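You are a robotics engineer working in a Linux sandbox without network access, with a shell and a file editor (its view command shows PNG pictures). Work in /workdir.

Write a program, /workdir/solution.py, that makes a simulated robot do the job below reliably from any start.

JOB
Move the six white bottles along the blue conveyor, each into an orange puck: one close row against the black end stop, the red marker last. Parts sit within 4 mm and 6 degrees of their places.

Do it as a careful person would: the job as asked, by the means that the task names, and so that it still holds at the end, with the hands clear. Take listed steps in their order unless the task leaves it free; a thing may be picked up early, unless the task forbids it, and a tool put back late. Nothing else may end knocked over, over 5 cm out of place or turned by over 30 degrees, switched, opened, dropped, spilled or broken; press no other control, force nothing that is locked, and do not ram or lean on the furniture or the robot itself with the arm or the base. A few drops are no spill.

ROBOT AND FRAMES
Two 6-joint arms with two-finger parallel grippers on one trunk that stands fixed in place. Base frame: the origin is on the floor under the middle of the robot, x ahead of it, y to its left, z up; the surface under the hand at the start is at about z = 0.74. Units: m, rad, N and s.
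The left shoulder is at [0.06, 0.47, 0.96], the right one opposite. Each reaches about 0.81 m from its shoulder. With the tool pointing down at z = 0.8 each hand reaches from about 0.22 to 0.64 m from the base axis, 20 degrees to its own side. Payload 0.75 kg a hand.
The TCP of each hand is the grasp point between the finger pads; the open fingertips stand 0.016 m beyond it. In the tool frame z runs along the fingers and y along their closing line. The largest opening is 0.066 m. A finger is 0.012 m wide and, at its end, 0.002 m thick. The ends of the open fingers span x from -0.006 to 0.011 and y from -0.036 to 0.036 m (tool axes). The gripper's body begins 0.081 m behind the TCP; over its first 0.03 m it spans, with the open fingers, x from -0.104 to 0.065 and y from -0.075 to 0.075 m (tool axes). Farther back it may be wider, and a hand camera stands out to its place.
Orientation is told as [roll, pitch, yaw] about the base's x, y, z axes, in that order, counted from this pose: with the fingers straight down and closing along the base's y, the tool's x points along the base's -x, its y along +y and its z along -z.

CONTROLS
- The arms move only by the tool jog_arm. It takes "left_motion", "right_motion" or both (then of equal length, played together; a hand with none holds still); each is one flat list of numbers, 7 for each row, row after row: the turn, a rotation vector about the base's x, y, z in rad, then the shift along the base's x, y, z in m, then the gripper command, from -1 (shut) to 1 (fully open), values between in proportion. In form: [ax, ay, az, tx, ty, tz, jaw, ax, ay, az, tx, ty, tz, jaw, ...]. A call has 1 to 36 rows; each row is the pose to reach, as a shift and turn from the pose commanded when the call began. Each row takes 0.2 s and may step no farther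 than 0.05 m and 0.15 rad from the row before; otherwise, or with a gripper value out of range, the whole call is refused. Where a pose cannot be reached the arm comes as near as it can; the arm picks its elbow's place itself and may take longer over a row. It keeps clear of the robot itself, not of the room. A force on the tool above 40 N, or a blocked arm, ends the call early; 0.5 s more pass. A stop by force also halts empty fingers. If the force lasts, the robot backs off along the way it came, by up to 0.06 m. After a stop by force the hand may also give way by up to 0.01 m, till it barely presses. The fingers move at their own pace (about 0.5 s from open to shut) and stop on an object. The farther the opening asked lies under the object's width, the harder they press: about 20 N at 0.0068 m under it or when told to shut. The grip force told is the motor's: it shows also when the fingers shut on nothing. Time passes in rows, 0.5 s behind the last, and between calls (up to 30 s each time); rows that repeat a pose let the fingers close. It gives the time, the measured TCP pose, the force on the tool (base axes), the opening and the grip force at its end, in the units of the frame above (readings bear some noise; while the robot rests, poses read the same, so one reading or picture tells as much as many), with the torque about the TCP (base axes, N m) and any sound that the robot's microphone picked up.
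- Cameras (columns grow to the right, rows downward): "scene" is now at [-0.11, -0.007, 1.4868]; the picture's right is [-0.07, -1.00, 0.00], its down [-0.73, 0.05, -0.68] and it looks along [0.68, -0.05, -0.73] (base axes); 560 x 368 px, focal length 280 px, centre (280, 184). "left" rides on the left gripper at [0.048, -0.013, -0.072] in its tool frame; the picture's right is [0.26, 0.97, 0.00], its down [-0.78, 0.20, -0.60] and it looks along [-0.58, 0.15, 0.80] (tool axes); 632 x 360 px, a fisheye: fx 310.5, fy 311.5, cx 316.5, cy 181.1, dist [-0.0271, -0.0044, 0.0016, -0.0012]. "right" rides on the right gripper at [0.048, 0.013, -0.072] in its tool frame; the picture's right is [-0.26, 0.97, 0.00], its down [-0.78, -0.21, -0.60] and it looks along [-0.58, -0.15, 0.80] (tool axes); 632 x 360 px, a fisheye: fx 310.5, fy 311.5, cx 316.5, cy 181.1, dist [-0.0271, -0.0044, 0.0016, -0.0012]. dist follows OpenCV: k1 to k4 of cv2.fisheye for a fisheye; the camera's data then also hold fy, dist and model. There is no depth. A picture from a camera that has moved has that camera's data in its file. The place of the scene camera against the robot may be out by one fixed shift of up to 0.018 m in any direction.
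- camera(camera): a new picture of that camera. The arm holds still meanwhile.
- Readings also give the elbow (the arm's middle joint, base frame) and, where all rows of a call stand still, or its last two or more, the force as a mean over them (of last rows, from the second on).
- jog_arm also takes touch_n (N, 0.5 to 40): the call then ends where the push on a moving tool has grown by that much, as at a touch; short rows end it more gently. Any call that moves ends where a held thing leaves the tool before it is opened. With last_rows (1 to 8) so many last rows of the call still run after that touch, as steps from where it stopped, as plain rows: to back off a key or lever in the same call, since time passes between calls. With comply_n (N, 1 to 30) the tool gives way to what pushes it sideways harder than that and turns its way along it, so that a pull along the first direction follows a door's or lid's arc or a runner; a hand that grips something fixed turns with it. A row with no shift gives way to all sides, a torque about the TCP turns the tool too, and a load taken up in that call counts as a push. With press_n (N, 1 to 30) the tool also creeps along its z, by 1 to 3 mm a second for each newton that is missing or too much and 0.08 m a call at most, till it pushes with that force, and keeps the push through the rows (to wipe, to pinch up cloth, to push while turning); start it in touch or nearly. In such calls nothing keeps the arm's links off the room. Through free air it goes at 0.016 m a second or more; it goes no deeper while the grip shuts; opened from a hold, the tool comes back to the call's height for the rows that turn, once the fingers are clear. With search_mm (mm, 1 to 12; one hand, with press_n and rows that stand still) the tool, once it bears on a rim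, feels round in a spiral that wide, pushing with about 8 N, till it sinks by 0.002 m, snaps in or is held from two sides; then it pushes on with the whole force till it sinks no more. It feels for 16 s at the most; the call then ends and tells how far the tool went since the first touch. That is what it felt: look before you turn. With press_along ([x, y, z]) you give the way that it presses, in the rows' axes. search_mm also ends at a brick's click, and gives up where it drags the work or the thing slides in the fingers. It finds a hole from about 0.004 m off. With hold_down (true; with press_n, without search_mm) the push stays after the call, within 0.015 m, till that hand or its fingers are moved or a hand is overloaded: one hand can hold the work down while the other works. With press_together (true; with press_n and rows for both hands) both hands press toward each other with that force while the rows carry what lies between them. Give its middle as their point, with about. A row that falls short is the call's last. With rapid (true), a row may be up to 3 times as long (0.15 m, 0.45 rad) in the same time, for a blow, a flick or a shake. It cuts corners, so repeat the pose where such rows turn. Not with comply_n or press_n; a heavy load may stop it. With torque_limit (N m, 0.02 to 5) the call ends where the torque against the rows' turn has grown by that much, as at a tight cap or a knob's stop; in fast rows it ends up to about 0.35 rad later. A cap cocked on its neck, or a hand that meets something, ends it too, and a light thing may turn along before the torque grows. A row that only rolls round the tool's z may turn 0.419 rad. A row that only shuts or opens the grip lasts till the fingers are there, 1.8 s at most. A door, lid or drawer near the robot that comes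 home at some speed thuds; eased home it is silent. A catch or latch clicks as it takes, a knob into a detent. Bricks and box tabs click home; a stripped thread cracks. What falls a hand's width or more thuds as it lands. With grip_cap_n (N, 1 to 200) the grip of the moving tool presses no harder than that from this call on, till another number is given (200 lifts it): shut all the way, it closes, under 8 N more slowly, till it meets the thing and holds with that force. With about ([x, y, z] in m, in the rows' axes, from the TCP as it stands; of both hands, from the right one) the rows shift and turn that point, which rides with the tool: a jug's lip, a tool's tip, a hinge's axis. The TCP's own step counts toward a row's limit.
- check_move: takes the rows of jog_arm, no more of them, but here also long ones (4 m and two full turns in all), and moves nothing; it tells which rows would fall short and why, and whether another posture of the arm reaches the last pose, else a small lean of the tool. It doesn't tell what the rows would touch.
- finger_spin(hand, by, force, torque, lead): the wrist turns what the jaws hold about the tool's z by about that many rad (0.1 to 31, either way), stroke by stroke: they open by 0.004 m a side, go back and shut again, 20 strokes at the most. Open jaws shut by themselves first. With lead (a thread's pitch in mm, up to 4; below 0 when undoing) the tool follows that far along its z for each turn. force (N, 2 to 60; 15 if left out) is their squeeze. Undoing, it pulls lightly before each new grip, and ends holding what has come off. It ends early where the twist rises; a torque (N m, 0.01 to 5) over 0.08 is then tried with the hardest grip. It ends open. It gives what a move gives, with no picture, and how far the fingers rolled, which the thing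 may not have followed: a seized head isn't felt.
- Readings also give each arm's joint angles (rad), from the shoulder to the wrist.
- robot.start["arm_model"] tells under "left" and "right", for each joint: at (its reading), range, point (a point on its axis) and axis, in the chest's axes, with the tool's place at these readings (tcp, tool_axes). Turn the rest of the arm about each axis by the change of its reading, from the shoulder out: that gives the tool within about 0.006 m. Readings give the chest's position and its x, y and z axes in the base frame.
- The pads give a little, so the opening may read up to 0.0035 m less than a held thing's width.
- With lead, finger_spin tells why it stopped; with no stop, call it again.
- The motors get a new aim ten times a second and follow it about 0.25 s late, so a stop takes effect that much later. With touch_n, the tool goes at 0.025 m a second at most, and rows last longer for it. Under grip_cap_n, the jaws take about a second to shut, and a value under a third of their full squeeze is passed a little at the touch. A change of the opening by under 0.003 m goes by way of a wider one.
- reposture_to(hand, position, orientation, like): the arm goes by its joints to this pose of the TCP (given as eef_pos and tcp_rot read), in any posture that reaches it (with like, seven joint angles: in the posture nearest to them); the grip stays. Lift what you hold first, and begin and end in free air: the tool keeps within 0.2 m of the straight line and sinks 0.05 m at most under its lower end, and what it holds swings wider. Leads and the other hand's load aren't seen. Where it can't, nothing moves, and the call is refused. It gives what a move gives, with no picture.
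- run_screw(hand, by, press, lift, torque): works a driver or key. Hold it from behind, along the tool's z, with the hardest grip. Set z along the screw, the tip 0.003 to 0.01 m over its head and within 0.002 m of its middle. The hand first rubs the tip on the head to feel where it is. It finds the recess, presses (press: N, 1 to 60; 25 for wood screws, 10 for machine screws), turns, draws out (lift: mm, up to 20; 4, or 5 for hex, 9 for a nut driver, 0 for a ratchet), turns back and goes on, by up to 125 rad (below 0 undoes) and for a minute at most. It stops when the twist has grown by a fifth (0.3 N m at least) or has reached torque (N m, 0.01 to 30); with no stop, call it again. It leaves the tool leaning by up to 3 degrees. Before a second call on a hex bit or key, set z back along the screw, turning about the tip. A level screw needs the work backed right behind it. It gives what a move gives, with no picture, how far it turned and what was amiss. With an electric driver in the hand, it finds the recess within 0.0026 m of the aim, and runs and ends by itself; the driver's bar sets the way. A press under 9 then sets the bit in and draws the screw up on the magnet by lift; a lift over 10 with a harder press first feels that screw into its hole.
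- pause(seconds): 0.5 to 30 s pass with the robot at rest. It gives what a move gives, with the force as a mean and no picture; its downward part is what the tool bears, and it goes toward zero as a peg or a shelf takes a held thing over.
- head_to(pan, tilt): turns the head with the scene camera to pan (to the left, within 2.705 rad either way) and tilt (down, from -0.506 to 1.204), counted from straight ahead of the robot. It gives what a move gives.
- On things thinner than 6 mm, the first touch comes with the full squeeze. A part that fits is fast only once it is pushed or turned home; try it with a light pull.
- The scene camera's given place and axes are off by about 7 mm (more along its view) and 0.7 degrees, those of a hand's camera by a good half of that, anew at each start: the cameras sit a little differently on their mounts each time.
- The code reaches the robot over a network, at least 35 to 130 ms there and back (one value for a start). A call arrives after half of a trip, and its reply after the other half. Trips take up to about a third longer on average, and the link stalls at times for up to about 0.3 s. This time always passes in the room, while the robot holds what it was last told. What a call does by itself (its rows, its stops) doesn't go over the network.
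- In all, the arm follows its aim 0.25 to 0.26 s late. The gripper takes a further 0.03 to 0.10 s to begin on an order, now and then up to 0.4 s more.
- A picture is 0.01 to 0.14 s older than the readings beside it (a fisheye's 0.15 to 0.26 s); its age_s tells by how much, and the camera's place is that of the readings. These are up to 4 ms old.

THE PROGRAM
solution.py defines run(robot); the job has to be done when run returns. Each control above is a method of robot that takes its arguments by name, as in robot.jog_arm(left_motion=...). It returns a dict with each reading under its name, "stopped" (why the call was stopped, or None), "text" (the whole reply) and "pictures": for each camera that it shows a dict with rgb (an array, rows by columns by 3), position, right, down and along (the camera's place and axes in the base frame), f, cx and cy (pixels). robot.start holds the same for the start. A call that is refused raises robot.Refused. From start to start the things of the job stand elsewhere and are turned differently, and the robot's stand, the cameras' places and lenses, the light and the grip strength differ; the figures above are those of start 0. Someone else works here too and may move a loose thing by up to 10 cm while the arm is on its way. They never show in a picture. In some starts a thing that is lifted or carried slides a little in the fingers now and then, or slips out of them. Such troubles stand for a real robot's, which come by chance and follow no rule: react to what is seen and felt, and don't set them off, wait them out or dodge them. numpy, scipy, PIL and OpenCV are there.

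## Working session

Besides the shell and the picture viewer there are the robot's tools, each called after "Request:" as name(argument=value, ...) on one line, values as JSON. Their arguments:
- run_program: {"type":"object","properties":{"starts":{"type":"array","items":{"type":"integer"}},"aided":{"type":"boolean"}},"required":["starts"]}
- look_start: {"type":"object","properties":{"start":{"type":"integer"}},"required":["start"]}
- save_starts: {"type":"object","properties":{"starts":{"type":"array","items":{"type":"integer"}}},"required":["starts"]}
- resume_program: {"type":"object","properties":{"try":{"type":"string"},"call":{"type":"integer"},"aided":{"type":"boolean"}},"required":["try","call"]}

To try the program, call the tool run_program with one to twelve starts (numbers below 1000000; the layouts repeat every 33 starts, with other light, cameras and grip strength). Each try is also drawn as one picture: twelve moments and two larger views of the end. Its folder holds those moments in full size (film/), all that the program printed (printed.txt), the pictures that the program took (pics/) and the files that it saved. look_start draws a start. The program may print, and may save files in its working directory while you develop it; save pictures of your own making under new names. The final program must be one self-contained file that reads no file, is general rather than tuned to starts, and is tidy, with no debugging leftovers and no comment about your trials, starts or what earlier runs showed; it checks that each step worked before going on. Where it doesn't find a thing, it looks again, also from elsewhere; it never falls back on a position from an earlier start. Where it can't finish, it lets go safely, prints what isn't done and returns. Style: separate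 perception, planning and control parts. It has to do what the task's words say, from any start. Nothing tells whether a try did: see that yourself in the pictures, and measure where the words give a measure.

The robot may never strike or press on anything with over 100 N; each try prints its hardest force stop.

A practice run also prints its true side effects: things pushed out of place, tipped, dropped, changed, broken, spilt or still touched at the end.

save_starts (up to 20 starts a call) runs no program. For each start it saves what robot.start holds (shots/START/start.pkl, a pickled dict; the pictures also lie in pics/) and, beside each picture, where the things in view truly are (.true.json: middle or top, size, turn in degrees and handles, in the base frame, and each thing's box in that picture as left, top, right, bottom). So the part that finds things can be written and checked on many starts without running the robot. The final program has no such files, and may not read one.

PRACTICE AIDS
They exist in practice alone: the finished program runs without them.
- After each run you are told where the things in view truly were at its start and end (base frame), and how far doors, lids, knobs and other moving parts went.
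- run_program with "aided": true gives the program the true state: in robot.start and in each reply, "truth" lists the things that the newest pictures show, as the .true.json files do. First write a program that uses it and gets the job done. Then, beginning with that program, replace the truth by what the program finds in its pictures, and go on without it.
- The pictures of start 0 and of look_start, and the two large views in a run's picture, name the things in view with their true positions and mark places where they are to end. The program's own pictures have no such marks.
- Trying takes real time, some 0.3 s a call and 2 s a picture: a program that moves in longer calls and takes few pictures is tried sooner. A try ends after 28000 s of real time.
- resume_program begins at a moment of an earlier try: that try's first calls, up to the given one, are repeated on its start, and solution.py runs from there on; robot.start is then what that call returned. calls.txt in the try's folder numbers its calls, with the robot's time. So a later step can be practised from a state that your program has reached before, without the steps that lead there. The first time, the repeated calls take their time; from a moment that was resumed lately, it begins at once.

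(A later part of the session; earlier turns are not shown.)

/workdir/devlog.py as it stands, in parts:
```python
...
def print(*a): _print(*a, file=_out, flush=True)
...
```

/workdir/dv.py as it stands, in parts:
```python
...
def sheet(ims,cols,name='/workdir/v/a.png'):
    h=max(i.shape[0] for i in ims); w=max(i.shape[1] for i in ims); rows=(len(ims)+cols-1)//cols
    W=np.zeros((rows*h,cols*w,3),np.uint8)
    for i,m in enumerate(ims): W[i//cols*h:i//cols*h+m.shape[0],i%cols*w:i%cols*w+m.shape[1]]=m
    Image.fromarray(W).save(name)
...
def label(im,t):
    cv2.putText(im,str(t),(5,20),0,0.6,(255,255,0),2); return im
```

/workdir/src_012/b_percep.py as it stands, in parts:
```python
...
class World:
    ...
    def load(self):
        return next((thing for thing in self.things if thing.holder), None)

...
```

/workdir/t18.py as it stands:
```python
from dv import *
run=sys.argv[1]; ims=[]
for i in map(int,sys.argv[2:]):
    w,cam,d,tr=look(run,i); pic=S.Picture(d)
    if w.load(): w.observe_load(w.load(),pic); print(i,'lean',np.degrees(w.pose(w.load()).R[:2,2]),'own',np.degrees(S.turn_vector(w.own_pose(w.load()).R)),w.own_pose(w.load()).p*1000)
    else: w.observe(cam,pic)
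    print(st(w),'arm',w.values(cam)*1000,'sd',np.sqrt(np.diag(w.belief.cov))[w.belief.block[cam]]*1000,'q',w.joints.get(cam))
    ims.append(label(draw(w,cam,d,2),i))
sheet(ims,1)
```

View /workdir/runs/012_start1/film.png

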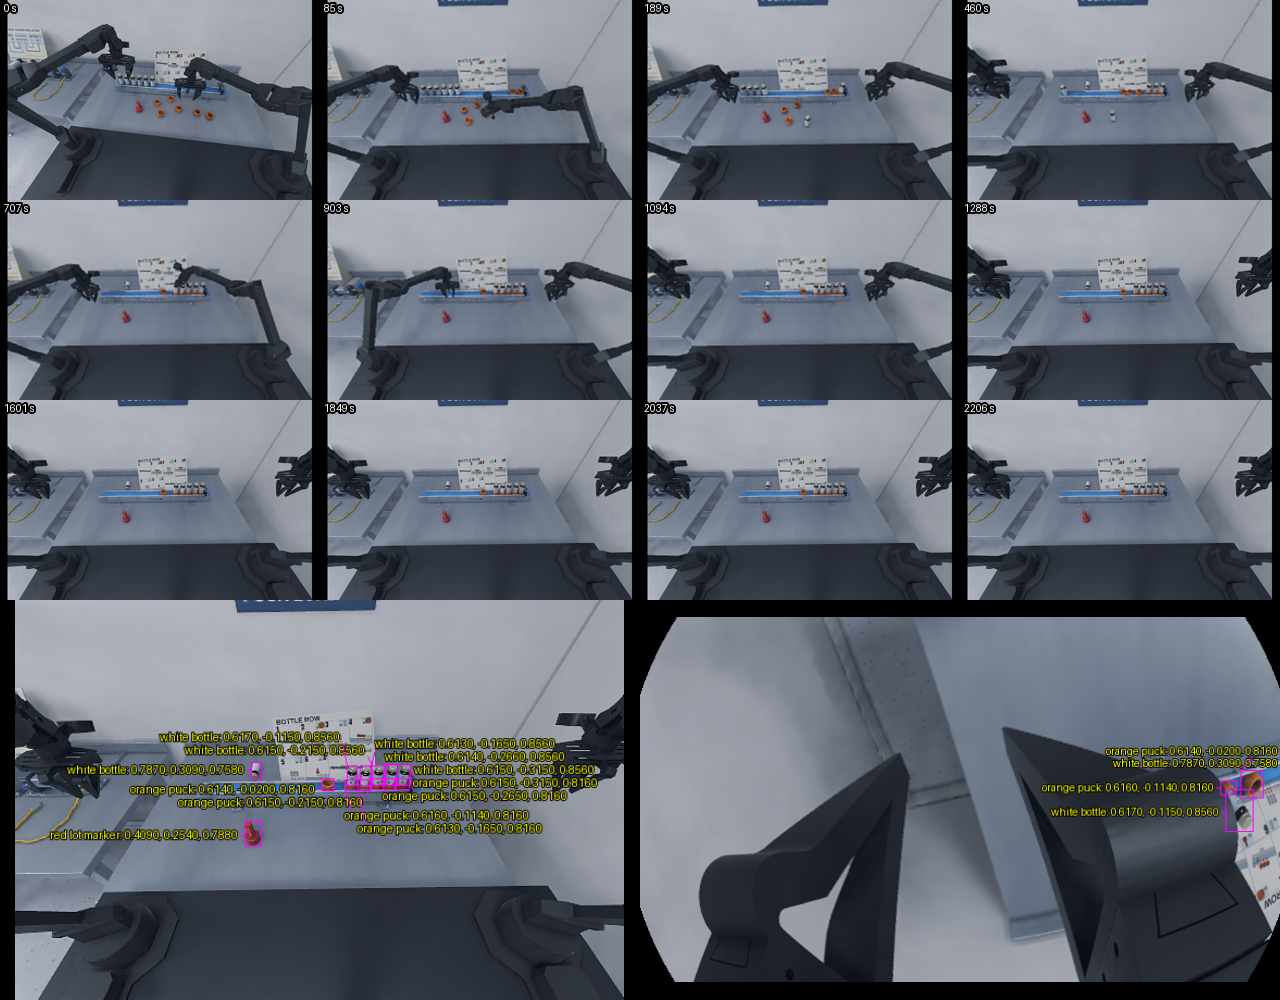

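```bash
cd /workdir && cat tr.py dv.py | head -120; grep -n -B14 -A12 "STOPPED" runs/012_start1/out.txt | cut -c1-220
```

```text
from dv import *
run,a,b=sys.argv[1],int(sys.argv[2]),int(sys.argv[3])
L=pickle.load(open(glob.glob(f'/workdir/runs/{run}*')[0]+'/log.pkl','rb'))
hand='right'
for i in range(a,min(b+1,len(L))):
    n,k,r=L[i]
    if not isinstance(r,dict): print(i,n,r); continue
    if n=='camera': print(i,n,k['camera']); continue
    s=''
    if n=='jog_arm':
        hand='left' if 'left_motion' in k else 'right'; rows=np.array(k[hand+'_motion']).reshape(-1,7); s=f'{hand[0]} {len(rows)} {(rows[-1,3:6]*1000).round(1)} {np.degrees(rows[-1,:3]).round(1)}'
    p=np.array(r[hand+'_eef_pos'])
    near=sorted([x for x in r.get('truth') or [] if x['name'] in KIND],key=lambda x:np.linalg.norm((p-x['centre'])[:2]))[:2]
    print(i,n[:5],s,'tcp',(p*1000).round(1),'F',r[hand+'_wrist_force'],'o',r[hand+'_opening'],[(x['name'][:1],[round(v*1000) for v in x['centre']],x['tilt']) for x in near],(r['stopped'] or '')[:60])
import os; os.environ["OMP_NUM_THREADS"]=os.environ["OPENBLAS_NUM_THREADS"]="1"
import sys,pickle,json,time,types,numpy as np,cv2
from PIL import Image
np.set_printoptions(suppress=True,precision=1,linewidth=200)
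import glob
def load():
    m=types.ModuleType('sol'); sys.modules['sol']=m
    for f in sorted(glob.glob('/workdir/src/[a-e]_*.py')): exec(compile(open(f).read(),f,'exec'),m.__dict__)
    return m
S=load()
def sheet(ims,cols,name='/workdir/v/a.png'):
    h=max(i.shape[0] for i in ims); w=max(i.shape[1] for i in ims); rows=(len(ims)+cols-1)//cols
    W=np.zeros((rows*h,cols*w,3),np.uint8)
    for i,m in enumerate(ims): W[i//cols*h:i//cols*h+m.shape[0],i%cols*w:i%cols*w+m.shape[1]]=m
    Image.fromarray(W).save(name)
def draw(w,cam,data,s=1,owners=None):
    pic=S.Picture(data); im=cv2.resize(data['rgb'],None,fx=s,fy=s,interpolation=cv2.INTER_CUBIC)
    for e in w.edges(cam,pic,owners or [w.belt]+w.known(),w.belief.mean,2.5):
        for p,m,sh in zip(e.pixels,e.misfit,e.sharp):
            cv2.circle(im,tuple(np.round((p+.5)*s-.5).astype(int).tolist()),0 if s<1.5 else 1,(255,0,255) if not sh else (0,255,0) if abs(m)<1.5 else (255,255,0),-1)
    return im
KIND={'orange puck':'puck','white bottle':'bottle','red lot marker':'marker'}
def errs(w,truth):
    out=[]
    for t in w.known():
        c=[x for x in truth if KIND.get(x['name'])==t.kind]
        if not c: continue
        p=w.pose(t)@[0,0,.014 if t.kind=='puck' else .048]
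        d=min((p-np.array(x['centre']) for x in c),key=np.linalg.norm); out.append((t,d))
    return out
def loadlog(run):
    d=glob.glob(f'/workdir/runs/{run}*')[0]
    L=pickle.load(open(d+'/log.pkl','rb'))
    for n,k,r in L:
        if isinstance(r,dict):
            for p in (r.get('pictures') or {}).values(): p['rgb']=cv2.imdecode(np.frombuffer(p['rgb'],np.uint8),1)
    return L
def pics(run,idx,cols=2,s=1):
    L=loadlog(run); ims=[]
    for i in idx:
        im=list(L[i][2]['pictures'].values())[0]['rgb']; im=cv2.resize(im,None,fx=s,fy=s,interpolation=cv2.INTER_AREA if s<1 else cv2.INTER_CUBIC)
        cv2.putText(im,str(i),(5,20),0,0.7,(255,255,0),2); ims.append(im)
    sheet(ims,cols)
def snaps(run):
    d=glob.glob(f'/workdir/runs/{run}*')[0]
    return pickle.load(open(d+'/snaps.pkl','rb'))
_LC={}
def look(run,i,which=0):
    if run not in _LC: _LC[run]=(pickle.load(open(glob.glob(f'/workdir/runs/{run}*')[0]+'/log.pkl','rb')),snaps(run))
    L,sn=_LC[run]
    _,cam,w=[s for s in sn if s[0]==i][which]
    r=L[i][2]; p=r['pictures'][cam]
    w=pickle.loads(w)
    if not hasattr(w,'aligned'): w.aligned={'left','right'}
    return w,cam,dict(p,rgb=cv2.imdecode(np.frombuffer(p['rgb'],np.uint8),1)),r.get('truth')
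def st(w): return ''.join('-' if t.base is None else 'C' if t.confirmed else 'M' if t.missing else '.' for t in w.things)
def label(im,t):
    cv2.putText(im,str(t),(5,20),0,0.6,(255,255,0),2); return im
149-   gripped 0.0488 33.1 true [486, 130, 754] t0 err [4.0, 1.8, -0.0]
150-   173 look left .....C....... [623.1, -340.2]
151-   held True shift [-1.0, 0.1, -0.4] turn [-0.1, 0.2, 0.1] lean 0.7 true [614, -15, 838] t1 err [6.1, 2.9, 0.9]
152-   guide [-1.0, 0.7, -3.5] true [613, -15, 829] t1 err [7.0, 2.1, 1.5] [-0.4, 0.8, 2.9]
153-   settle [1.0, -0.7, 3.5] [0.8, -0.2, 0.6] 2 true [614, -16, 833] t1 err [6.2, 2.8, 0.4]
154-   guide [0.2, -0.5, -0.8] true [614, -17, 819] t0 err [7.1, 3.0, 0.7] [-15.5, 11.4, 0.5]
155-   guide [-0.3, 0.0, -0.9] true [614, -20, 816] t0 err [6.6, 2.4, 1.1] [-10.4, 10.5, 1.4]
156-   settle [0.3, -0.0, -0.1] [0.3, -0.0, -0.1] 0 true [614, -20, 816] t0 err [6.6, 2.4, 1.1]
157-   181 look left .....CC...... [623.0, -340.1]
158-   placed true [614, -20, 816] t0 err [7.0, 2.3, -0.0] off [0.1, -0.1, 0.0]
159-181 bottle 2 [617.9, 343.4, 802.0] -> ('left', [415.0, 65.0, 740.0], 65.0, 1.32, [-3.0, -49.0, 5.0])
160-   183 look left ........CC.C. [623.0, -340.1]
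161-   settle [0.3, -0.5, 0.2] [0.3, -0.5, 0.2] 0 
162-   gripped 0.0273 33.0 true [614, 341, 850] t0 err [3.8, 3.0, 0.2]
163:   STOPPED 186 stopped in row 11 (left hand): the held thing left the tool; the commanded pose is now the measured one
164-Trouble: the left arm stopped in row 11 (left hand): the held thing left the tool; the commanded pose is now the measured one
165-   193 look left ........MC.C. [623.1, -340.1]
166-   195 look left ........M.... [623.1, -340.1]
167-   197 look left C....C..MC.C. [623.1, -340.1]
168-   202 look scene CCCCCCCCMCCCC [623.0, -340.2]
169-   204 look left ........MC.C. [623.0, -340.2]
170-   206 look left ........MC.C. [623.0, -340.2]
171-   209 look right CCCC.CCCM.C.. [623.0, -340.1]
172-   211 look right .CC.C..CM.C.C [623.0, -340.1]
173-   213 look right .CCCC..CM.C.C [623.0, -340.1]
174-   215 look right ...C.CC.M.... [623.0, -340.2]
175-   218 look left C.CC.CC.M.... [623.0, -340.2]
```

```bash
cd /workdir && grep -n -B10 -A28 -m1 "Trouble" runs/012_start17/out.txt | cut -c1-200
```

```text
112-   settle [0.2, -1.6, 1.1] [0.9, -0.1, 0.8] 1 true [565, -153, 882] t1 err [-3.1, 0.7, 0.4]
113-   guide [0.2, 0.4, -0.7] true [566, -153, 862] t0 err [-3.1, 0.5, 1.2] [18.0, 9.7, -0.5]
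114-   guide [-0.0, 0.9, -0.7] true [566, -163, 857] t0 err [-3.8, -0.0, 0.5] [15.3, 9.1, -1.4]
115-   142 look right .....C.CCC... [561.9, -290.6]
116-   held True shift [0.1, -0.0, 0.1] turn [-0.0, 0.1, -0.0] lean 0.3 true [566, -163, 857] t0 err [-3.4, 0.4, 0.4]
117-   settle [-0.4, -1.3, -0.2] [-0.9, -0.9, -0.2] 2 true [566, -163, 857] t0 err [-3.0, 0.0, 0.4]
118-   147 look right .....C.CCC... [561.9, -290.7]
119-   placed true [566, -163, 856] t0 err [-2.9, 0.4, 0.2] off [1.2, 1.3, 0.0]
120-147 puck 2 [312.0, 124.4, 740.0] -> ('right', [562.0, -100.8, 802.0], -103.8, 1.49, [87.0, -34.0, 35.0])
121-   149 look right C.CCC.....CC. [561.9, -290.7]
122:Trouble: puck 2 is not where it was
123-   155 look right C.CCC.....CC. [561.9, -290.7]
124-   157 look right C.CCC.....CC. [561.9, -290.7]
125-157 puck 2 [214.2, 115.6, 740.0] -> ('right', [562.1, -90.9, 802.0], -93.9, 1.85, [95.0, -23.0, 30.0])
126-   159 look right C.C.C........ [561.9, -290.8]
127-Trouble: the fingers did not get round puck 2
128-   166 look right C.C.C........ [561.9, -290.7]
129-166 puck 2 [213.7, 115.8, 740.0] -> ('right', [562.1, -90.9, 802.0], -93.9, 1.85, [95.0, -23.0, 30.0])
130-   168 look right C.C.C........ [561.9, -290.8]
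131-Trouble: the fingers did not get round puck 2
132-   175 look right C.C.C........ [561.9, -290.8]
133-175 puck 2 [213.1, 116.1, 740.0] -> ('right', [562.1, -90.9, 802.0], -93.9, 1.86, [95.0, -23.0, 30.0])
134-   177 look right C.C.C........ [561.9, -290.8]
135-Trouble: the fingers did not get round puck 2
136-   184 look right C.C.C........ [561.9, -290.8]
137-184 puck 2 [213.1, 116.2, 740.0] -> ('right', [562.1, -90.9, 802.0], -93.9, 1.86, [95.0, -23.0, 30.0])
138-   186 look right C.C.C........ [561.9, -290.8]
139-Trouble: the fingers did not get round puck 2
140-   193 look right C.C.C........ [561.9, -290.8]
141-193 puck 2 [213.0, 116.2, 740.0] -> ('right', [562.1, -90.9, 802.0], -93.9, 1.86, [95.0, -23.0, 30.0])
142-   195 look right C.C.C........ [561.9, -290.8]
143-Trouble: the fingers did not get round puck 2
144-   202 look right C.C.C........ [561.9, -290.8]
145-202 puck 2 [212.7, 116.4, 740.0] -> ('right', [562.1, -90.9, 802.0], -93.9, 1.86, [95.0, -23.0, 30.0])
146-   204 look right C.C.C........ [561.9, -290.8]
147-Trouble: the fingers did not get round puck 2
148-   211 look right C.C.C........ [561.9, -290.8]
149-211 puck 2 [212.8, 116.5, 740.0] -> ('right', [562.1, -90.9, 802.0], -93.9, 1.86, [95.0, -23.0, 30.0])
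150-   213 look right C.C.C........ [561.9, -290.8]
```

```bash
cd /workdir && python3 tr.py 012_start17 157 166 | cut -c1-260; python3 - <<'E'
import pickle
L=pickle.load(open('/workdir/runs/012_start17/log.pkl','rb'))
for i in (158,160,161): print(i, L[i][2].keys(), L[i][2]['right_joint angles'] if 'right_joint angles' in L[i][2] else '')
import json
print({k:[j['range'] for j in v['joints']] if 'joints' in v else v.keys() for k,v in L[0][2]['arm_model'].items() if isinstance(v,dict)})
E
python3 tr.py 012_start1 182 192 | cut -c1-260
```

```text
157 camera right
158 jog_a r 6 [-96.6  18.  -42.2] [-6.2  0.6  8.4] tcp [231.1  94.  819.4] F [1.9, 1.8, 3.2] o 0.062 [('o', [218, 115, 754], 0), ('o', [504, 182, 754], 0)] 
159 camera right
160 jog_a r 7 [  0.7  23.5 -27. ] [ 0.7 -0.1 -0.4] tcp [234.   98.2 808.9] F [-2.6, -7.9, 4.0] o 0.0617 [('o', [218, 115, 754], 0), ('r', [336, 361, 788], 0)] 
161 pause  tcp [234.   98.4 808.1] F [-2.1, -7.9, 3.7] o 0.0621 [('o', [218, 115, 754], 0), ('r', [336, 361, 788], 0)] 
162 jog_a r 3 [0. 0. 0.] [0. 0. 0.] tcp [234.1  98.6 808. ] F [-0.3, -7.8, 3.3] o 0.0621 [('o', [218, 115, 754], 0), ('r', [336, 361, 788], 0)] 
163 jog_a r 3 [0. 0. 0.] [0. 0. 0.] tcp [234.1  98.7 808. ] F [-1.3, -7.2, 2.5] o 0.0621 [('o', [218, 115, 754], 0), ('r', [336, 361, 788], 0)] 
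164 jog_a r 5 [ 12.3 -35.6  72.7] [ 1.5 -1.  -0.3] tcp [239.4  68.8 872.4] F [4.0, 10.5, -3.4] o 0.0622 [('o', [218, 115, 754], 0), ('o', [504, 182, 754], 0)] 
165 pause  tcp [239.4  68.5 872.4] F [3.9, 9.3, -2.8] o 0.0622 [('o', [218, 115, 754], 0), ('o', [504, 182, 754], 0)] 
166 camera right
158 dict_keys(['stopped', 'time_s', 'left_eef_pos', 'left_tcp_rot', 'left_wrist_force', 'left_torque', 'left_opening', 'left_grasp_force', 'left_joint angles', 'left_elbow', 'right_eef_pos', 'right_tcp_rot', 'right_wrist_force', 'right_torque', 'right_opening', 'right_grasp_force', 'right_joint angles', 'right_elbow', 'right hand out of reach, approached as far as the arm can', "right joints allow a turn about the tool's z of", 'chest position', 'chest axes', 'head pan, tilt', 'truth', 'pictures']) [1.196, 0.698, 0.0, 1.452, 0.503, 0.515, -0.784]
160 dict_keys(['stopped', 'time_s', 'left_eef_pos', 'left_tcp_rot', 'left_wrist_force', 'left_torque', 'left_opening', 'left_grasp_force', 'left_joint angles', 'left_elbow', 'right_eef_pos', 'right_tcp_rot', 'right_wrist_force', 'right_torque', 'right_opening', 'right_grasp_force', 'right_joint angles', 'right_elbow', 'right hand out of reach, approached as far as the arm can', "right joints allow a turn about the tool's z of", 'chest position', 'chest axes', 'head pan, tilt', 'truth', 'pictures']) [1.194, 0.733, 0.0, 1.429, 0.508, 0.504, -0.792]
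161 dict_keys(['stopped', 'time_s', 'left_eef_pos', 'left_tcp_rot', 'left_wrist_force', 'left_mean force', 'left_torque', 'left_opening', 'left_grasp_force', 'left_joint angles', 'left_elbow', 'right_eef_pos', 'right_tcp_rot', 'right_wrist_force', 'right_mean force', 'right_torque', 'right_opening', 'right_grasp_force', 'right_joint angles', 'right_elbow', 'chest position', 'chest axes', 'head pan, tilt', 'truth', 'pictures']) [1.194, 0.735, 0.0, 1.428, 0.508, 0.504, -0.792]
{'left': dict_keys(['at', 'range', 'point', 'axis', 'slides', 'tcp', 'tool_axes']), 'right': dict_keys(['at', 'range', 'point', 'axis', 'slides', 'tcp', 'tool_axes'])}
182 camera left
183 jog_a l 3 [ 2.6  1.1 -9.8] [ 0.2 -0.2  0.3] tcp [404.9  96.2 773.3] F [-7.6, 7.4, 1.0] o 0.049 [('o', [399, 91, 756], 0), ('r', [329, 198, 788], 0)] 
184 jog_a l 2 [-6.5  2.8 -8.6] [ 0.7  0.6 -0.2] tcp [405.9  96.5 770.8] F [1.7, -1.7, 4.9] o 0.049 [('o', [401, 91, 754], 0), ('r', [329, 198, 788], 0)] 
185 jog_a l 3 [0. 0. 0.] [0. 0. 0.] tcp [405.4  97.  769.7] F [1.7, -1.8, 2.8] o 0.0569 [('o', [401, 91, 754], 0), ('r', [329, 198, 788], 0)] 
186 jog_a l 4 [ 7.1 -3.7 50.2] [-1.8 -1.5 -0. ] tcp [404.6  97.2 801. ] F [-1.0, 0.1, -3.9] o 0.0569 [('o', [401, 91, 754], 0), ('r', [329, 198, 788], 0)] 
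187 camera left
188 jog_a l 16 [-48.5 306.  168.8] [ 0.2  1.4 29. ] tcp [360.7 391.8 987.6] F [6.8, -2.5, 0.8] o 0.0569 [('r', [329, 198, 788], 0), ('w', [565, 393, 850], 0)] 
189 jog_a r 21 [  29.9  483.6 -187.1] [ 15.6 -20.2  41. ] tcp [390.   74.8 798.4] F [-0.7, -2.0, 1.5] o 0.0616 [('o', [401, 91, 754], 0), ('r', [329, 198, 788], 0)] 
190 camera right
191 jog_a r 6 [ 15.8  13.1 -25.7] [ 0.6 -0.4 -0.2] tcp [402.5  87.1 768.6] F [-7.2, -11.4, 2.7] o 0.0616 [('o', [401, 91, 754], 0), ('r', [329, 198, 788], 0)] 
192 jog_a r 3 [0. 0. 0.] [0. 0. 0.] tcp [403.   87.5 768.8] F [-4.3, -6.0, 2.8] o 0.0484 [('o', [400, 92, 754], 0), ('r', [329, 198, 788], 0)] 
```

```bash
cd /workdir && grep -n -B4 -A8 -E "STOPPED|Trouble" runs/012_start5/out.txt | cut -c1-200 | head -190
```

```text
156-179 puck 3 [429.1, 35.2, 740.0] -> ('right', [562.4, -97.6, 802.0], -112.9, 1.2, [54.0, 47.0, 15.0])
157-   182 look right ...C....C.... [562.3, -392.0]
158-   settle [0.6, 0.2, 1.0] [0.6, 0.2, 1.0] 0 
159-   gripped 0.0486 33.0 true [433, 36, 754] t0 err [-3.7, -1.1, 0.0]
160:   STOPPED 185 stopped in row 16 (right hand): the held thing left the tool; the commanded pose is now the measured one
161:Trouble: the right arm stopped in row 16 (right hand): the held thing left the tool; the commanded pose is now the measured one
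162-   192 look right ...M..C...... [562.3, -392.0]
163-   194 look right .C.M..C.CC..C [562.3, -392.0]
164-   196 look right ...C..C...... [562.3, -392.0]
165-196 bottle 2 [561.9, 291.5, 802.0] -> ('left', [370.0, 35.0, 740.0], 35.0, 1.05, [-30.0, -55.0, 0.0])
166-   199 look left ........CC..C [562.3, -392.0]
167-   settle [-0.7, -0.8, 2.3] [-0.7, -0.8, 2.3] 0 
168-   gripped 0.0269 32.9 true [564, 291, 850] t0 err [-2.4, 0.1, 0.2]
169:   STOPPED 202 stopped in row 8 (left hand): the held thing left the tool; the commanded pose is now the measured one
170:Trouble: the left arm stopped in row 8 (left hand): the held thing left the tool; the commanded pose is now the measured one
171-   209 look left ........CC..C [562.3, -392.0]
172-   211 look left ........CC..C [562.3, -392.0]
173-211 bottle 2 [563.6, 288.6, 802.0] -> ('left', [370.0, -25.0, 740.0], -25.0, 1.06, [-30.0, -58.0, 10.0])
174-   213 look left ........CC..C [562.3, -392.0]
175-   settle [0.7, 0.4, 0.8] [0.7, 0.4, 0.8] 0 
176-   gripped 0.0269 33.4 true [566, 288, 850] t0 err [-3.1, -0.7, 0.2]
177:   STOPPED 216 stopped in row 9 (left hand): the held thing left the tool; the commanded pose is now the measured one
178:Trouble: the left arm stopped in row 9 (left hand): the held thing left the tool; the commanded pose is now the measured one
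179-   223 look left ........CC..C [562.3, -392.1]
180-   225 look left ........CC..C [562.3, -392.1]
181-225 bottle 2 [561.0, 279.6, 802.0] -> ('left', [370.0, -25.0, 740.0], -25.0, 1.06, [-21.0, -58.0, 10.0])
182-   227 look left ........CC..C [562.3, -392.1]
183-   settle [0.5, -0.7, 0.2] [0.5, -0.7, 0.2] 0 
184-   gripped 0.0273 33.2 true [565, 280, 850] t0 err [-3.8, 0.3, 0.2]
185-   231 look left .C....C.C.... [562.3, -392.1]
186-   held True shift [-1.2, -0.4, -1.0] turn [0.3, -0.4, -0.1] lean 0.3 true [371, -26, 803] t0 err [-2.4, -1.3, -1.3]
--
246-   325 look right ...M..C...... [562.0, -392.1]
247-   328 look left C..M..C...... [562.0, -392.1]
248-   330 look left ...M......... [562.0, -392.1]
249-   332 look left ...M........C [562.0, -392.1]
250:Trouble: a puck is not to be found
251-   338 look left ...M........C [562.0, -392.1]
252-   341 look right ...M..C.CC... [562.0, -392.1]
253-   343 look right ...MC........ [562.0, -392.1]
254-   348 look scene C..MC..CCCCCC [562.0, -392.1]
255-   350 look left ...M........C [562.0, -392.1]
256-   352 look left ...M........C [562.0, -392.1]
257-   355 look right .CCM..CCCCC.. [562.0, -392.0]
258-   357 look right ..CMCC.C..CC. [562.0, -392.1]
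--
260-   361 look right ...M..C...... [562.0, -392.1]
261-   364 look left C..M..C...... [562.0, -392.1]
262-   366 look left ...M......... [562.0, -392.1]
263-   368 look left ...M........C [562.0, -392.1]
264:Trouble: a puck is not to be found
265-   374 look left ...M........C [562.0, -392.1]
266-   377 look right ...M..C.CC... [562.0, -392.1]
267-   379 look right ...M......... [562.0, -392.1]
268-   384 look scene C..MC..CCCCCC [562.0, -392.1]
269-   386 look left ...M........C [562.0, -392.1]
270-   388 look left ...M........C [562.0, -392.1]
271-   391 look right .CCM..CCCCC.. [562.0, -392.1]
272-   393 look right ..CMCC.C..CC. [562.0, -392.1]
--
274-   397 look right ...M..C...... [562.0, -392.1]
275-   400 look left C..M..C...... [562.0, -392.1]
276-   402 look left ...M......... [562.0, -392.1]
277-   404 look left ...M........C [562.0, -392.1]
278:Trouble: a puck is not to be found
279-   410 look left ...M........C [562.0, -392.1]
280-   413 look right .C.M..C.CC... [562.0, -392.1]
281-   415 look right ...M......... [562.0, -392.1]
282-   420 look scene C..MC..CCCCCC [562.0, -392.1]
283-   422 look left C..M........C [562.0, -392.1]
284-   424 look left ...M........C [562.0, -392.1]
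285-   427 look right .CCM.CCCCCC.. [562.0, -392.1]
286-   429 look right ..CMCC.C..CC. [562.0, -392.1]
--
330-   held True shift [0.8, -0.0, -0.4] turn [-0.0, 0.6, 0.0] lean 0.4 true [559, -60, 895] t2 err [-2.8, -1.9, 0.7]
331-   guide [-0.4, 2.7, -3.1] true [559, -61, 879] t2 err [-3.8, -1.9, 1.1] [16.1, 11.7, 0.0]
332-   settle [0.4, -2.7, 3.1] [-0.4, -0.6, 2.1] 1 true [559, -63, 880] t2 err [-3.1, -1.7, 1.1]
333-   guide [3.3, 5.5, 15.2] true [561, -60, 878] t0 err [-3.3, -1.0, 1.1] [11.2, 8.8, 6.1]
334:Trouble: bottle 6 does not go in
335-   500 look right ......C.....C [562.0, -392.1]
336-   held True shift [0.6, -0.2, -0.2] turn [0.0, 0.5, -0.0] lean 0.6 true [479, -51, 797] t2 err [-2.8, -1.3, 0.7]
337-   guide [2.4, 3.8, 3.8] true [480, -50, 794] t1 err [-2.9, -1.3, 1.0] [5.3, 5.2, -1.7]
338-   guide [3.7, 3.9, 2.5] true [484, -47, 788] t1 err [-3.1, -0.5, 1.2] [-7.5, -7.7, 4.2]
339-   505 look right ......C.....C [562.0, -392.0]
340-   placed true [484, -48, 788] t0 err [-2.6, -0.5, 0.2] off [6.4, 6.5, 0.0]
341-505 bottle 6 [481.4, -48.5, 740.0] -> ('right', [555.2, -63.7, 808.0], -114.2, 0.3, [45.0, 59.0, 25.0])
342-   507 look right ......C.....C [562.0, -392.0]
--
371-   held True shift [1.0, 0.1, -0.6] turn [-0.1, 0.7, 0.0] lean 0.7 true [559, -60, 891] t3 err [-2.7, -1.5, 1.0]
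372-   guide [0.6, 2.3, -3.2] true [559, -62, 879] t2 err [-2.9, -0.9, 1.0] [16.4, 11.5, -1.1]
373-   settle [-0.6, -2.3, 3.2] [-1.0, -0.7, -2.5] 2 true [559, -63, 885] t3 err [-2.4, -0.9, 0.7]
374-   guide [4.9, 5.3, 15.0] true [562, -60, 878] t1 err [-2.8, -0.9, 0.9] [10.0, 7.7, 7.1]
375:Trouble: bottle 6 does not go in
376-   557 look right ......C.....C [562.0, -392.0]
377-   held True shift [0.9, 0.2, -0.5] turn [-0.2, 0.7, 0.1] lean 1.1 true [478, -52, 797] t3 err [-2.7, -1.0, 1.0]
378-   guide [1.6, 3.5, 3.3] true [479, -51, 793] t2 err [-2.3, -0.8, 1.5] [6.4, 5.4, -2.1]
379-   guide [2.5, 1.9, 2.9] true [481, -49, 788] t1 err [-2.1, -1.0, 1.6] [-5.4, -6.7, 6.5]
380-   562 look right ......C..C..C [562.0, -392.0]
381-   placed true [481, -49, 788] t0 err [-2.3, -0.9, 0.2] off [3.7, 5.1, 0.0]
382-562 bottle 6 [478.7, -49.9, 740.0] -> ('right', [555.2, -63.7, 808.0], -114.2, 0.3, [45.0, 59.0, 25.0])
383-   564 look right ......C.....C [562.0, -392.0]
```

```bash
cd /workdir && sed -i "s#glob.glob(f'/workdir/runs/{run}\*')\[0\]#rundir(run)#" tr.py dv.py t18.py t19.py && python3 - <<'E'
import re
s=open('/workdir/dv.py').read()
s=s.replace("def load():","def rundir(run): return sorted(glob.glob(f'/workdir/runs/{run}*'),key=len)[0]\ndef load():",1)
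open('/workdir/dv.py','w').write(s)
E
python3 tr.py 012_start1 182 192 | cut -c1-260
python3 - <<'E'
import pickle,numpy as np
np.set_printoptions(suppress=True,precision=1,linewidth=200)
L=pickle.load(open('/workdir/runs/012_start1/log.pkl','rb'))
print(np.array(L[186][1]['left_motion']).reshape(-1,7)[:,3:6]*1000)
for i in range(185,194): print(i,L[i][0],L[i][2].get('time_s'),[(x['centre'],x['tilt']) for x in L[i][2]['truth'] if x['name']=='white bottle' and x['centre'][1]>0.2],[ (k,v) for k,v in L[i][2].items() if 'sound' in k or 'heard' in k])
L=pickle.load(open('/workdir/runs/012_start17/log.pkl','rb'))
for i in (158,160): print({k:v for k,v in L[i][2].items() if 'reach' in k or 'allow' in k}, L[i][2]['right_elbow'])
print(L[0][2]['arm_model']['right']['range'])
E
```

```text
182 jog_a l 15 [ 26.3 341.3  56.4] [15.4 38.4 36.8] tcp [613.6 342.3 931.1] F [16.7, -3.4, 1.0] o 0.0417 [('w', [614, 341, 850], 0), ('w', [615, 393, 850], 0)] 
183 camera left
184 jog_a l 5 [  1.9  -3.6 -48.6] [ 0.1  1.7 -0.1] tcp [615.9 340.9 898.4] F [2.4, 0.2, 3.4] o 0.0417 [('w', [614, 341, 850], 0), ('w', [615, 393, 850], 0)] 
185 jog_a l 3 [0. 0. 0.] [0. 0. 0.] tcp [615.6 341.1 897. ] F [-0.8, -0.2, 4.6] o 0.0273 [('w', [614, 341, 850], 0), ('w', [615, 393, 850], 0)] 
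186 jog_a l 28 [-206.1 -282.2  -34.7] [ -0.6  -1.7 -46.6] tcp [574.3 245.  926.1] F [-6.4, 3.4, -1.2] o 0.0 [('w', [615, 393, 850], 0), ('r', [409, 254, 788], 0)] stopped in row 11 (left hand): the held thing left the tool;
187 pause  tcp [575.5 247.6 926.2] F [-9.8, 4.5, -2.2] o 0.0 [('w', [615, 393, 850], 0), ('r', [409, 254, 788], 0)] 
188 jog_a l 3 [0. 0. 0.] [0. 0. 0.] tcp [575.6 247.5 926.3] F [-9.4, 4.7, -2.3] o 0.0 [('w', [615, 393, 850], 0), ('r', [409, 254, 788], 0)] 
189 jog_a l 3 [0. 0. 0.] [0. 0. 0.] tcp [576.7 246.8 926.5] F [-4.5, 2.1, -1.6] o 0.0422 [('w', [615, 393, 850], 0), ('r', [409, 254, 788], 0)] 
190 jog_a l 4 [-1.5  3.3 44.2] [-0.7 -1.1  0.4] tcp [574.1 248.5 958. ] F [1.9, -1.4, -3.7] o 0.0422 [('w', [615, 393, 850], 0), ('r', [409, 254, 788], 0)] 
191 repos  tcp [573.4 248.9 965.3] F [-7.7, 3.6, -4.1] o 0.0422 [('w', [615, 393, 850], 0), ('r', [409, 254, 788], 0)] 
192 pause  tcp [573.5 248.6 966.7] F [-7.9, 2.7, -4.2] o 0.0422 [('w', [615, 393, 850], 0), ('r', [409, 254, 788], 0)] 
[[   1.5    0.2   19.2]
 [   3.     0.3   38.5]
 [   0.1   -7.5   49.2]
 [  -7.4  -21.9   44.3]
 [ -13.   -37.2   44.1]
 [ -18.8  -51.7   42.1]
 [ -25.2  -66.    44. ]
 [ -32.   -80.3   43.9]
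 [ -39.3  -94.4   43.8]
 [ -47.  -108.2   43.6]
 [ -55.1 -121.9   43.4]
 [ -63.6 -135.2   42.8]
 [ -72.2 -148.1   40.3]
 [ -79.8 -159.2   31.8]
 [ -86.9 -167.3    3. ]
 [ -93.1 -175.3   -9.2]
 [ -99.4 -183.3  -21.4]
 [-105.9 -191.1  -33.7]
 [-112.6 -198.9  -45.6]
 [-122.4 -209.4  -50.5]
 [-131.4 -222.5  -33.6]
 [-143.  -233.4  -33.8]
 [-155.  -244.   -33.9]
 [-167.3 -254.1  -34.1]
 [-179.9 -263.9  -34.3]
 [-192.9 -273.2  -34.5]
 [-206.1 -282.2  -34.7]
 [-206.1 -282.2  -34.7]]
185 jog_arm 359.3 [([0.614, 0.341, 0.85], 0), ([0.615, 0.393, 0.85], 0), ([0.617, 0.445, 0.85], 0)] []
186 jog_arm 362.2 [([0.787, 0.309, 0.758], 90), ([0.615, 0.393, 0.85], 0), ([0.617, 0.445, 0.85], 0)] []
187 pause 363.3 [([0.787, 0.309, 0.758], 90), ([0.615, 0.393, 0.85], 0), ([0.617, 0.445, 0.85], 0)] []
188 jog_arm 364.5 [([0.787, 0.309, 0.758], 90), ([0.615, 0.393, 0.85], 0), ([0.617, 0.445, 0.85], 0)] []
189 jog_arm 365.9 [([0.787, 0.309, 0.758], 90), ([0.615, 0.393, 0.85], 0), ([0.617, 0.445, 0.85], 0)] []
190 jog_arm 367.3 [([0.787, 0.309, 0.758], 90), ([0.615, 0.393, 0.85], 0), ([0.617, 0.445, 0.85], 0)] []
191 reposture_to 368.1 [([0.787, 0.309, 0.758], 90), ([0.615, 0.393, 0.85], 0), ([0.617, 0.445, 0.85], 0)] []
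192 pause 369.2 [([0.787, 0.309, 0.758], 90), ([0.615, 0.393, 0.85], 0), ([0.617, 0.445, 0.85], 0)] []
193 camera None [([0.787, 0.309, 0.758], 90), ([0.615, 0.393, 0.85], 0), ([0.617, 0.445, 0.85], 0)] []
{'right hand out of reach, approached as far as the arm can': "row 5 (row 5: the arm would meet the robot's body; short by 0.009 m and 0.017 rad)", "right joints allow a turn about the tool's z of": [3.84, -2.269]} [0.145, -0.2474, 1.1525]
{'right hand out of reach, approached as far as the arm can': "row 3 (row 3: the arm would meet the robot's body; short by 0.003 m and 0.0 rad)", "right joints allow a turn about the tool's z of": [3.84, -2.269]} [0.1509, -0.2437, 1.1445]
[[-3.05433, 3.05433], [-1.81514, 1.22173], [0.0, 0.0], [0.03491, 3.10669], [-3.05433, 3.05433], [-1.8326, 2.19911], [-3.05433, 3.05433]]
```

```bash
cd /workdir && python3 - <<'E'
import pickle,numpy as np
np.set_printoptions(suppress=True,precision=1,linewidth=200)
L=pickle.load(open('/workdir/runs/012_start5/log.pkl','rb'))
print(np.array(L[185][1]['right_motion']).reshape(-1,7)[:,3:6]*1000)
last=None
for i in range(184,520):
    if not isinstance(L[i][2],dict): continue
    t=[([round(v*1000) for v in x['centre']],x['tilt']) for x in L[i][2].get('truth') or [] if x['name']=='orange puck' and x['centre'][1]>-0.2]
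    if t!=last and (i<200 or i%1==0): print(i,L[i][0],t)
    last=t
E
sed -n 286,330p runs/012_start5/out.txt | cut -c1-200
```

```text
[[   2.2    1.6   18.7]
 [   4.4    3.2   37.3]
 [  12.    -3.1   49.6]
 [  19.8   -9.7   62. ]
 [  27.4  -16.5   74.3]
 [  34.8  -23.5   86.6]
 [  42.1  -30.6   98.9]
 [  50.9  -39.   108.6]
 [  62.3  -49.8  111.5]
 [  71.8  -62.7   89.5]
 [  82.8  -74.2   88.7]
 [  91.3  -87.7   82.2]
 [ 103.6  -98.    89.2]
 [ 115.2 -108.7  113.8]
 [ 121.6 -118.5  123.7]
 [ 128.3 -133.2  118.9]
 [ 128.2 -135.7   83.3]
 [ 128.2 -135.7   83.3]]
184 jog_arm [([566, -151, 816], 0), ([433, 36, 754], 0)]
185 jog_arm [([566, -151, 816], 0), ([535, -55, 828], 0)]
283 jog_arm [([566, -151, 816], 0), ([551, -56, 824], 22)]
287 jog_arm [([567, -150, 819], 7), ([551, -56, 824], 22)]
288 jog_arm [([567, -150, 816], 0), ([551, -56, 824], 22)]
294 jog_arm [([567, -148, 816], 0), ([551, -56, 824], 22)]
295 jog_arm [([566, -157, 816], 0), ([551, -56, 824], 22)]
297 jog_arm [([567, -162, 816], 0), ([551, -56, 824], 22)]
299 jog_arm [([567, -160, 816], 0), ([551, -56, 824], 22)]
457 jog_arm [([567, -160, 816], 0), ([566, -62, 816], 0)]
480 jog_arm [([567, -160, 816], 0), ([566, -61, 816], 1)]
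481 jog_arm [([567, -160, 816], 0), ([567, -62, 816], 0)]
490 jog_arm [([567, -160, 816], 0), ([567, -61, 816], 1)]
491 jog_arm [([567, -160, 816], 0), ([567, -61, 816], 0)]
   429 look right ..CMCC.C..CC. [562.0, -392.1]
   431 look right ...MCC.C..CC. [562.0, -392.1]
   433 look right ...M..C...... [562.0, -392.1]
   436 look left CC.C..C...... [562.0, -392.1]
436 bottle 6 [564.6, 395.3, 802.0] -> ('left', [400.0, 65.0, 740.0], 65.0, 1.3, [-8.0, -50.0, 0.0])
   438 look left ............C [562.0, -392.1]
   settle [-0.1, 0.4, -0.0] [-0.1, 0.4, -0.0] 0 
   gripped 0.0269 33.0 true [567, 394, 850] t0 err [-3.0, 0.8, 0.2]
   442 look left ............C [562.0, -392.1]
   held True shift [0.6, 0.3, -1.6] turn [-0.0, -0.1, -0.0] lean 0.1 true [402, 65, 801] t0 err [-3.5, 0.2, -0.6]
   guide [-0.7, 0.7, -2.0] true [403, 65, 790] t0 err [-3.5, 0.5, -0.8] [-1.3, -1.1, 1.8]
   guide [0.2, -0.0, 0.9] true [403, 65, 788] t0 err [-3.4, 0.6, -0.4] [7.8, -9.2, -3.4]
   447 look left ............C [562.0, -392.1]
   placed true [403, 65, 788] t0 err [-3.4, 0.4, 0.2] off [-0.4, 0.4, -0.0]
447 bottle 6 [399.6, 65.4, 740.0] -> ('right', [555.3, -63.9, 808.0], -114.3, 0.3, [58.0, 59.0, 25.0])
   450 look right C...........C [562.0, -392.1]
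   settle [-0.7, -2.3, 2.5] [-0.4, -1.8, 1.0] 4 
   gripped 0.0272 33.1 true [403, 65, 788] t0 err [-3.6, -0.2, 0.2]
   458 look right C...........C [562.0, -392.1]
   held True shift [0.7, 0.1, -1.0] turn [-0.0, 0.2, 0.0] lean 0.7 true [560, -63, 884] t0 err [-3.1, -0.9, 0.2]
   guide [1.6, 0.6, -3.1] true [560, -62, 880] t0 err [-2.9, -1.1, 0.1] [16.6, 10.5, -0.6]
   settle [-1.6, -0.6, 3.1] [-0.6, -0.8, 4.8] 4 true [560, -62, 878] t0 err [-3.9, -1.0, 0.4]
   guide [4.6, 4.1, 14.2] true [562, -59, 878] t1 err [-2.9, -1.4, 0.1] [12.4, 8.5, 5.5]
   466 look right C...........C [562.0, -392.1]
   held True shift [0.5, 0.2, -0.3] turn [-0.1, 0.3, 0.0] lean 0.4 true [561, -62, 901] t1 err [-2.7, -1.9, -0.4]
   guide [3.0, 2.1, 6.0] true [561, -61, 889] t1 err [-3.1, -1.0, 0.2] [10.7, 7.0, 0.2]
   settle [-3.0, -2.1, -6.0] [-0.7, -0.9, 1.8] 4 true [559, -61, 881] t0 err [-2.8, -1.9, 0.4]
   guide [4.2, 4.8, 14.4] true [561, -59, 878] t0 err [-2.2, -0.8, 0.3] [12.0, 7.9, 6.6]
   474 look right C...........C [562.0, -392.1]
   held True shift [0.7, -0.0, -0.4] turn [-0.0, 0.5, 0.0] lean 0.4 true [560, -62, 893] t1 err [-3.1, -1.5, 0.5]
   guide [1.5, 3.3, 7.8] true [561, -59, 891] t0 err [-2.8, -1.8, 0.0] [10.3, 7.0, 1.3]
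   settle [-1.5, -3.3, -7.8] [-0.7, -2.3, -3.3] 4 true [561, -60, 886] t0 err [-3.5, -1.7, 0.5]
   guide [5.8, 8.4, 14.2] true [564, -57, 878] t2 err [-2.0, 0.2, 0.1] [7.1, 5.0, 12.4]
   482 look right C...........C [562.0, -392.1]
   held True shift [0.8, 0.3, -0.6] turn [-0.1, 0.6, 0.1] lean 0.9 true [559, -64, 886] t2 err [-2.3, -0.7, 0.7]
   guide [0.7, 0.6, -3.0] true [557, -62, 879] t2 err [-2.5, -1.0, 1.2] [16.8, 10.7, -0.1]
   settle [-0.7, -0.6, 3.0] [-0.5, -0.7, 1.2] 1 true [557, -62, 881] t2 err [-2.7, -0.9, 0.9]
   guide [4.4, 4.8, 14.5] true [560, -59, 878] t0 err [-2.9, -0.8, 0.4] [10.7, 7.5, 6.0]
   487 look right C...........C [562.0, -392.1]
   held True shift [0.7, 0.2, -0.4] turn [-0.1, 0.5, 0.0] lean 1.0 true [558, -62, 886] t2 err [-2.9, -1.3, 1.2]
   guide [1.4, 0.2, -2.0] true [560, -60, 880] t1 err [-3.2, -1.6, 1.2] [17.2, 11.1, -0.3]
   settle [-1.4, -0.2, 2.0] [0.0, -0.0, 1.9] 1 true [559, -60, 880] t2 err [-3.4, -1.7, 1.3]
   guide [4.6, 5.1, 15.1] true [562, -57, 878] t1 err [-2.9, -0.8, 1.0] [11.5, 8.0, 5.9]
   492 look right C...........C [562.0, -392.1]
   held True shift [0.8, -0.0, -0.4] turn [-0.0, 0.6, 0.0] lean 0.4 true [559, -60, 895] t2 err [-2.8, -1.9, 0.7]
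```

```bash
cd /workdir && ls v runs/012_start13 runs/012_start13/film; ls runs | head -50
```

```text
runs/012_start13:
calls.txt
film
film.png
log.pkl
out.txt
pics
printed.txt
solution.py

runs/012_start13/film:
00_0s.png
01_17s.png
02_41s.png
03_70s.png
04_105s.png
05_142s.png
06_200s.png
07_250s.png
08_312s.png
09_397s.png
10_493s.png
11_603s.png

v:
004_start2a.png
004_start2b.png
004_start7a.png
004_start7b.png
005_start2a.png
005_start2b.png
a.png
b.png
card.pkl
stopviews.pkl
002_start1
003_start0
004_start2
004_start7
005_start2
006_start1
006_start2
006_start5
007_start2
008_start0
008_start1
008_start2
008_start3
008_start5
008_start6
009_start0
009_start1
009_start2
009_start3
009_start5
009_start6
009_start8
009_start9
010_start0
011_start12
011_start13
011_start14
011_start15
011_start16
011_start17
011_start5
011_start9
012_start1
012_start13
012_start15
012_start16
012_start17
012_start3
012_start5
012_start8
```

```bash
cd /workdir && grep -l card.pkl *.py; python3 - <<'E'
from dv import *
c=pickle.load(open('v/card.pkl','rb'))
print(type(c), len(c), [type(x) for x in c][:3] if not isinstance(c,dict) else c.keys())
E
```

```text
<class 'list'> 2 [<class 'numpy.ndarray'>, <class 'numpy.ndarray'>]
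```

```bash
cd /workdir && python3 - <<'E'
from dv import *
c=pickle.load(open('v/card.pkl','rb'))
print([x.shape for x in c])
L=pickle.load(open('runs/012_start1/log.pkl','rb'))
idx=[i for i,l in enumerate(L) if l[0]=='camera' and l[1]['camera']=='right'][:60]
ims=[]
for i in idx[:48]:
    im=cv2.imdecode(np.frombuffer(L[i][2]['pictures']['right']['rgb'],np.uint8),1)
    ims.append(label(cv2.resize(im,None,fx=.33,fy=.33,interpolation=cv2.INTER_AREA),i))
sheet(ims,8)
E
```

```text
[(250, 1275, 3), (250, 1275, 3)]
```

View /workdir/v/a.png

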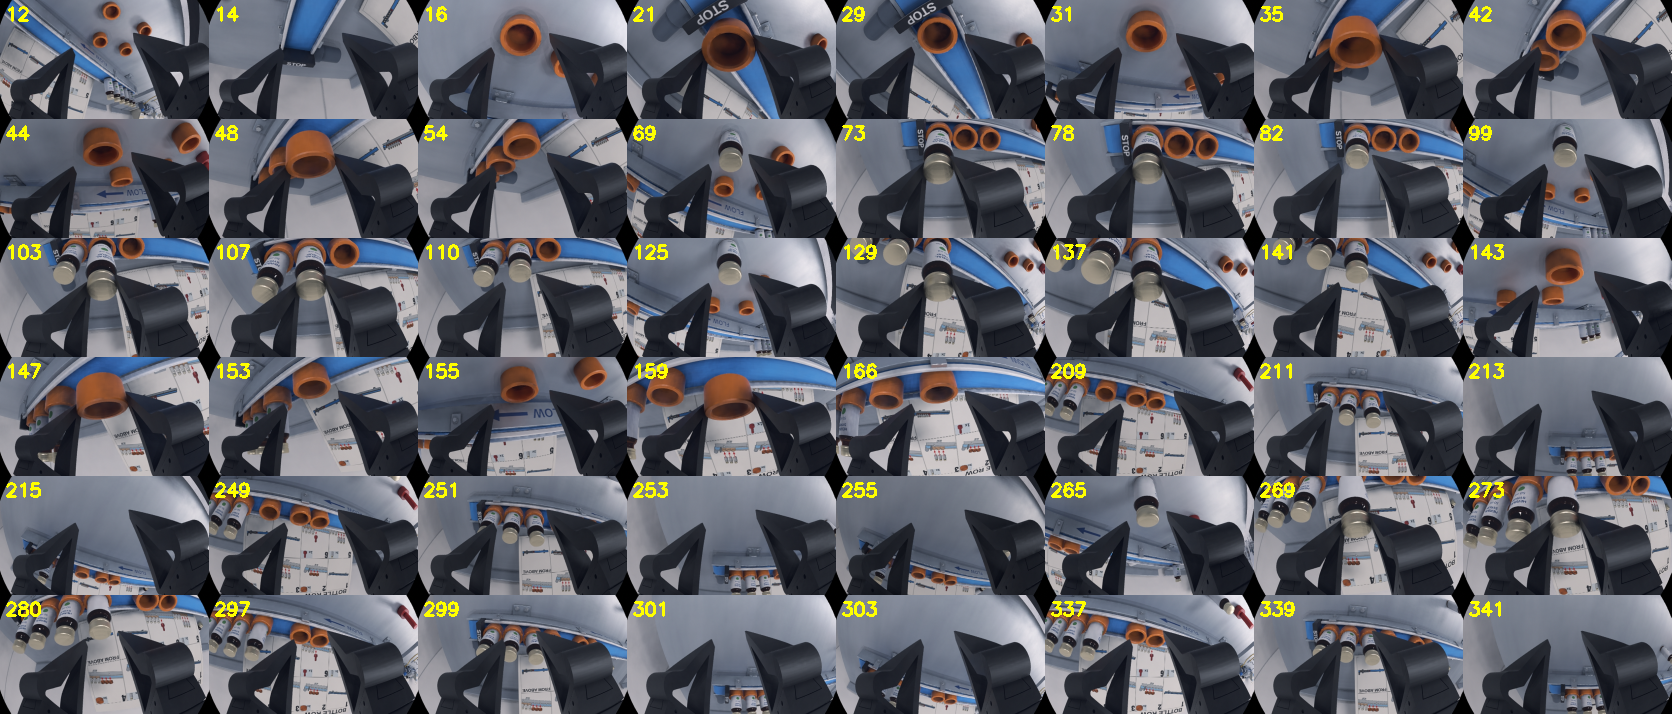

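```bash
cd /workdir && python3 - <<'E'
from dv import *
L=pickle.load(open('runs/012_start1/log.pkl','rb'))
def im(i,c): return cv2.imdecode(np.frombuffer(L[i][2]['pictures'][c]['rgb'],np.uint8),1)
a=cv2.resize(im(202,'scene')[85:175,225:350],None,fx=6,fy=6,interpolation=cv2.INTER_CUBIC)
sheet([a]+[cv2.resize(im(i,'right')[::-1,::-1].copy(),None,fx=1.2,fy=1.2) for i in (159,209,211)],2)
E
```

```text
(no output)
```

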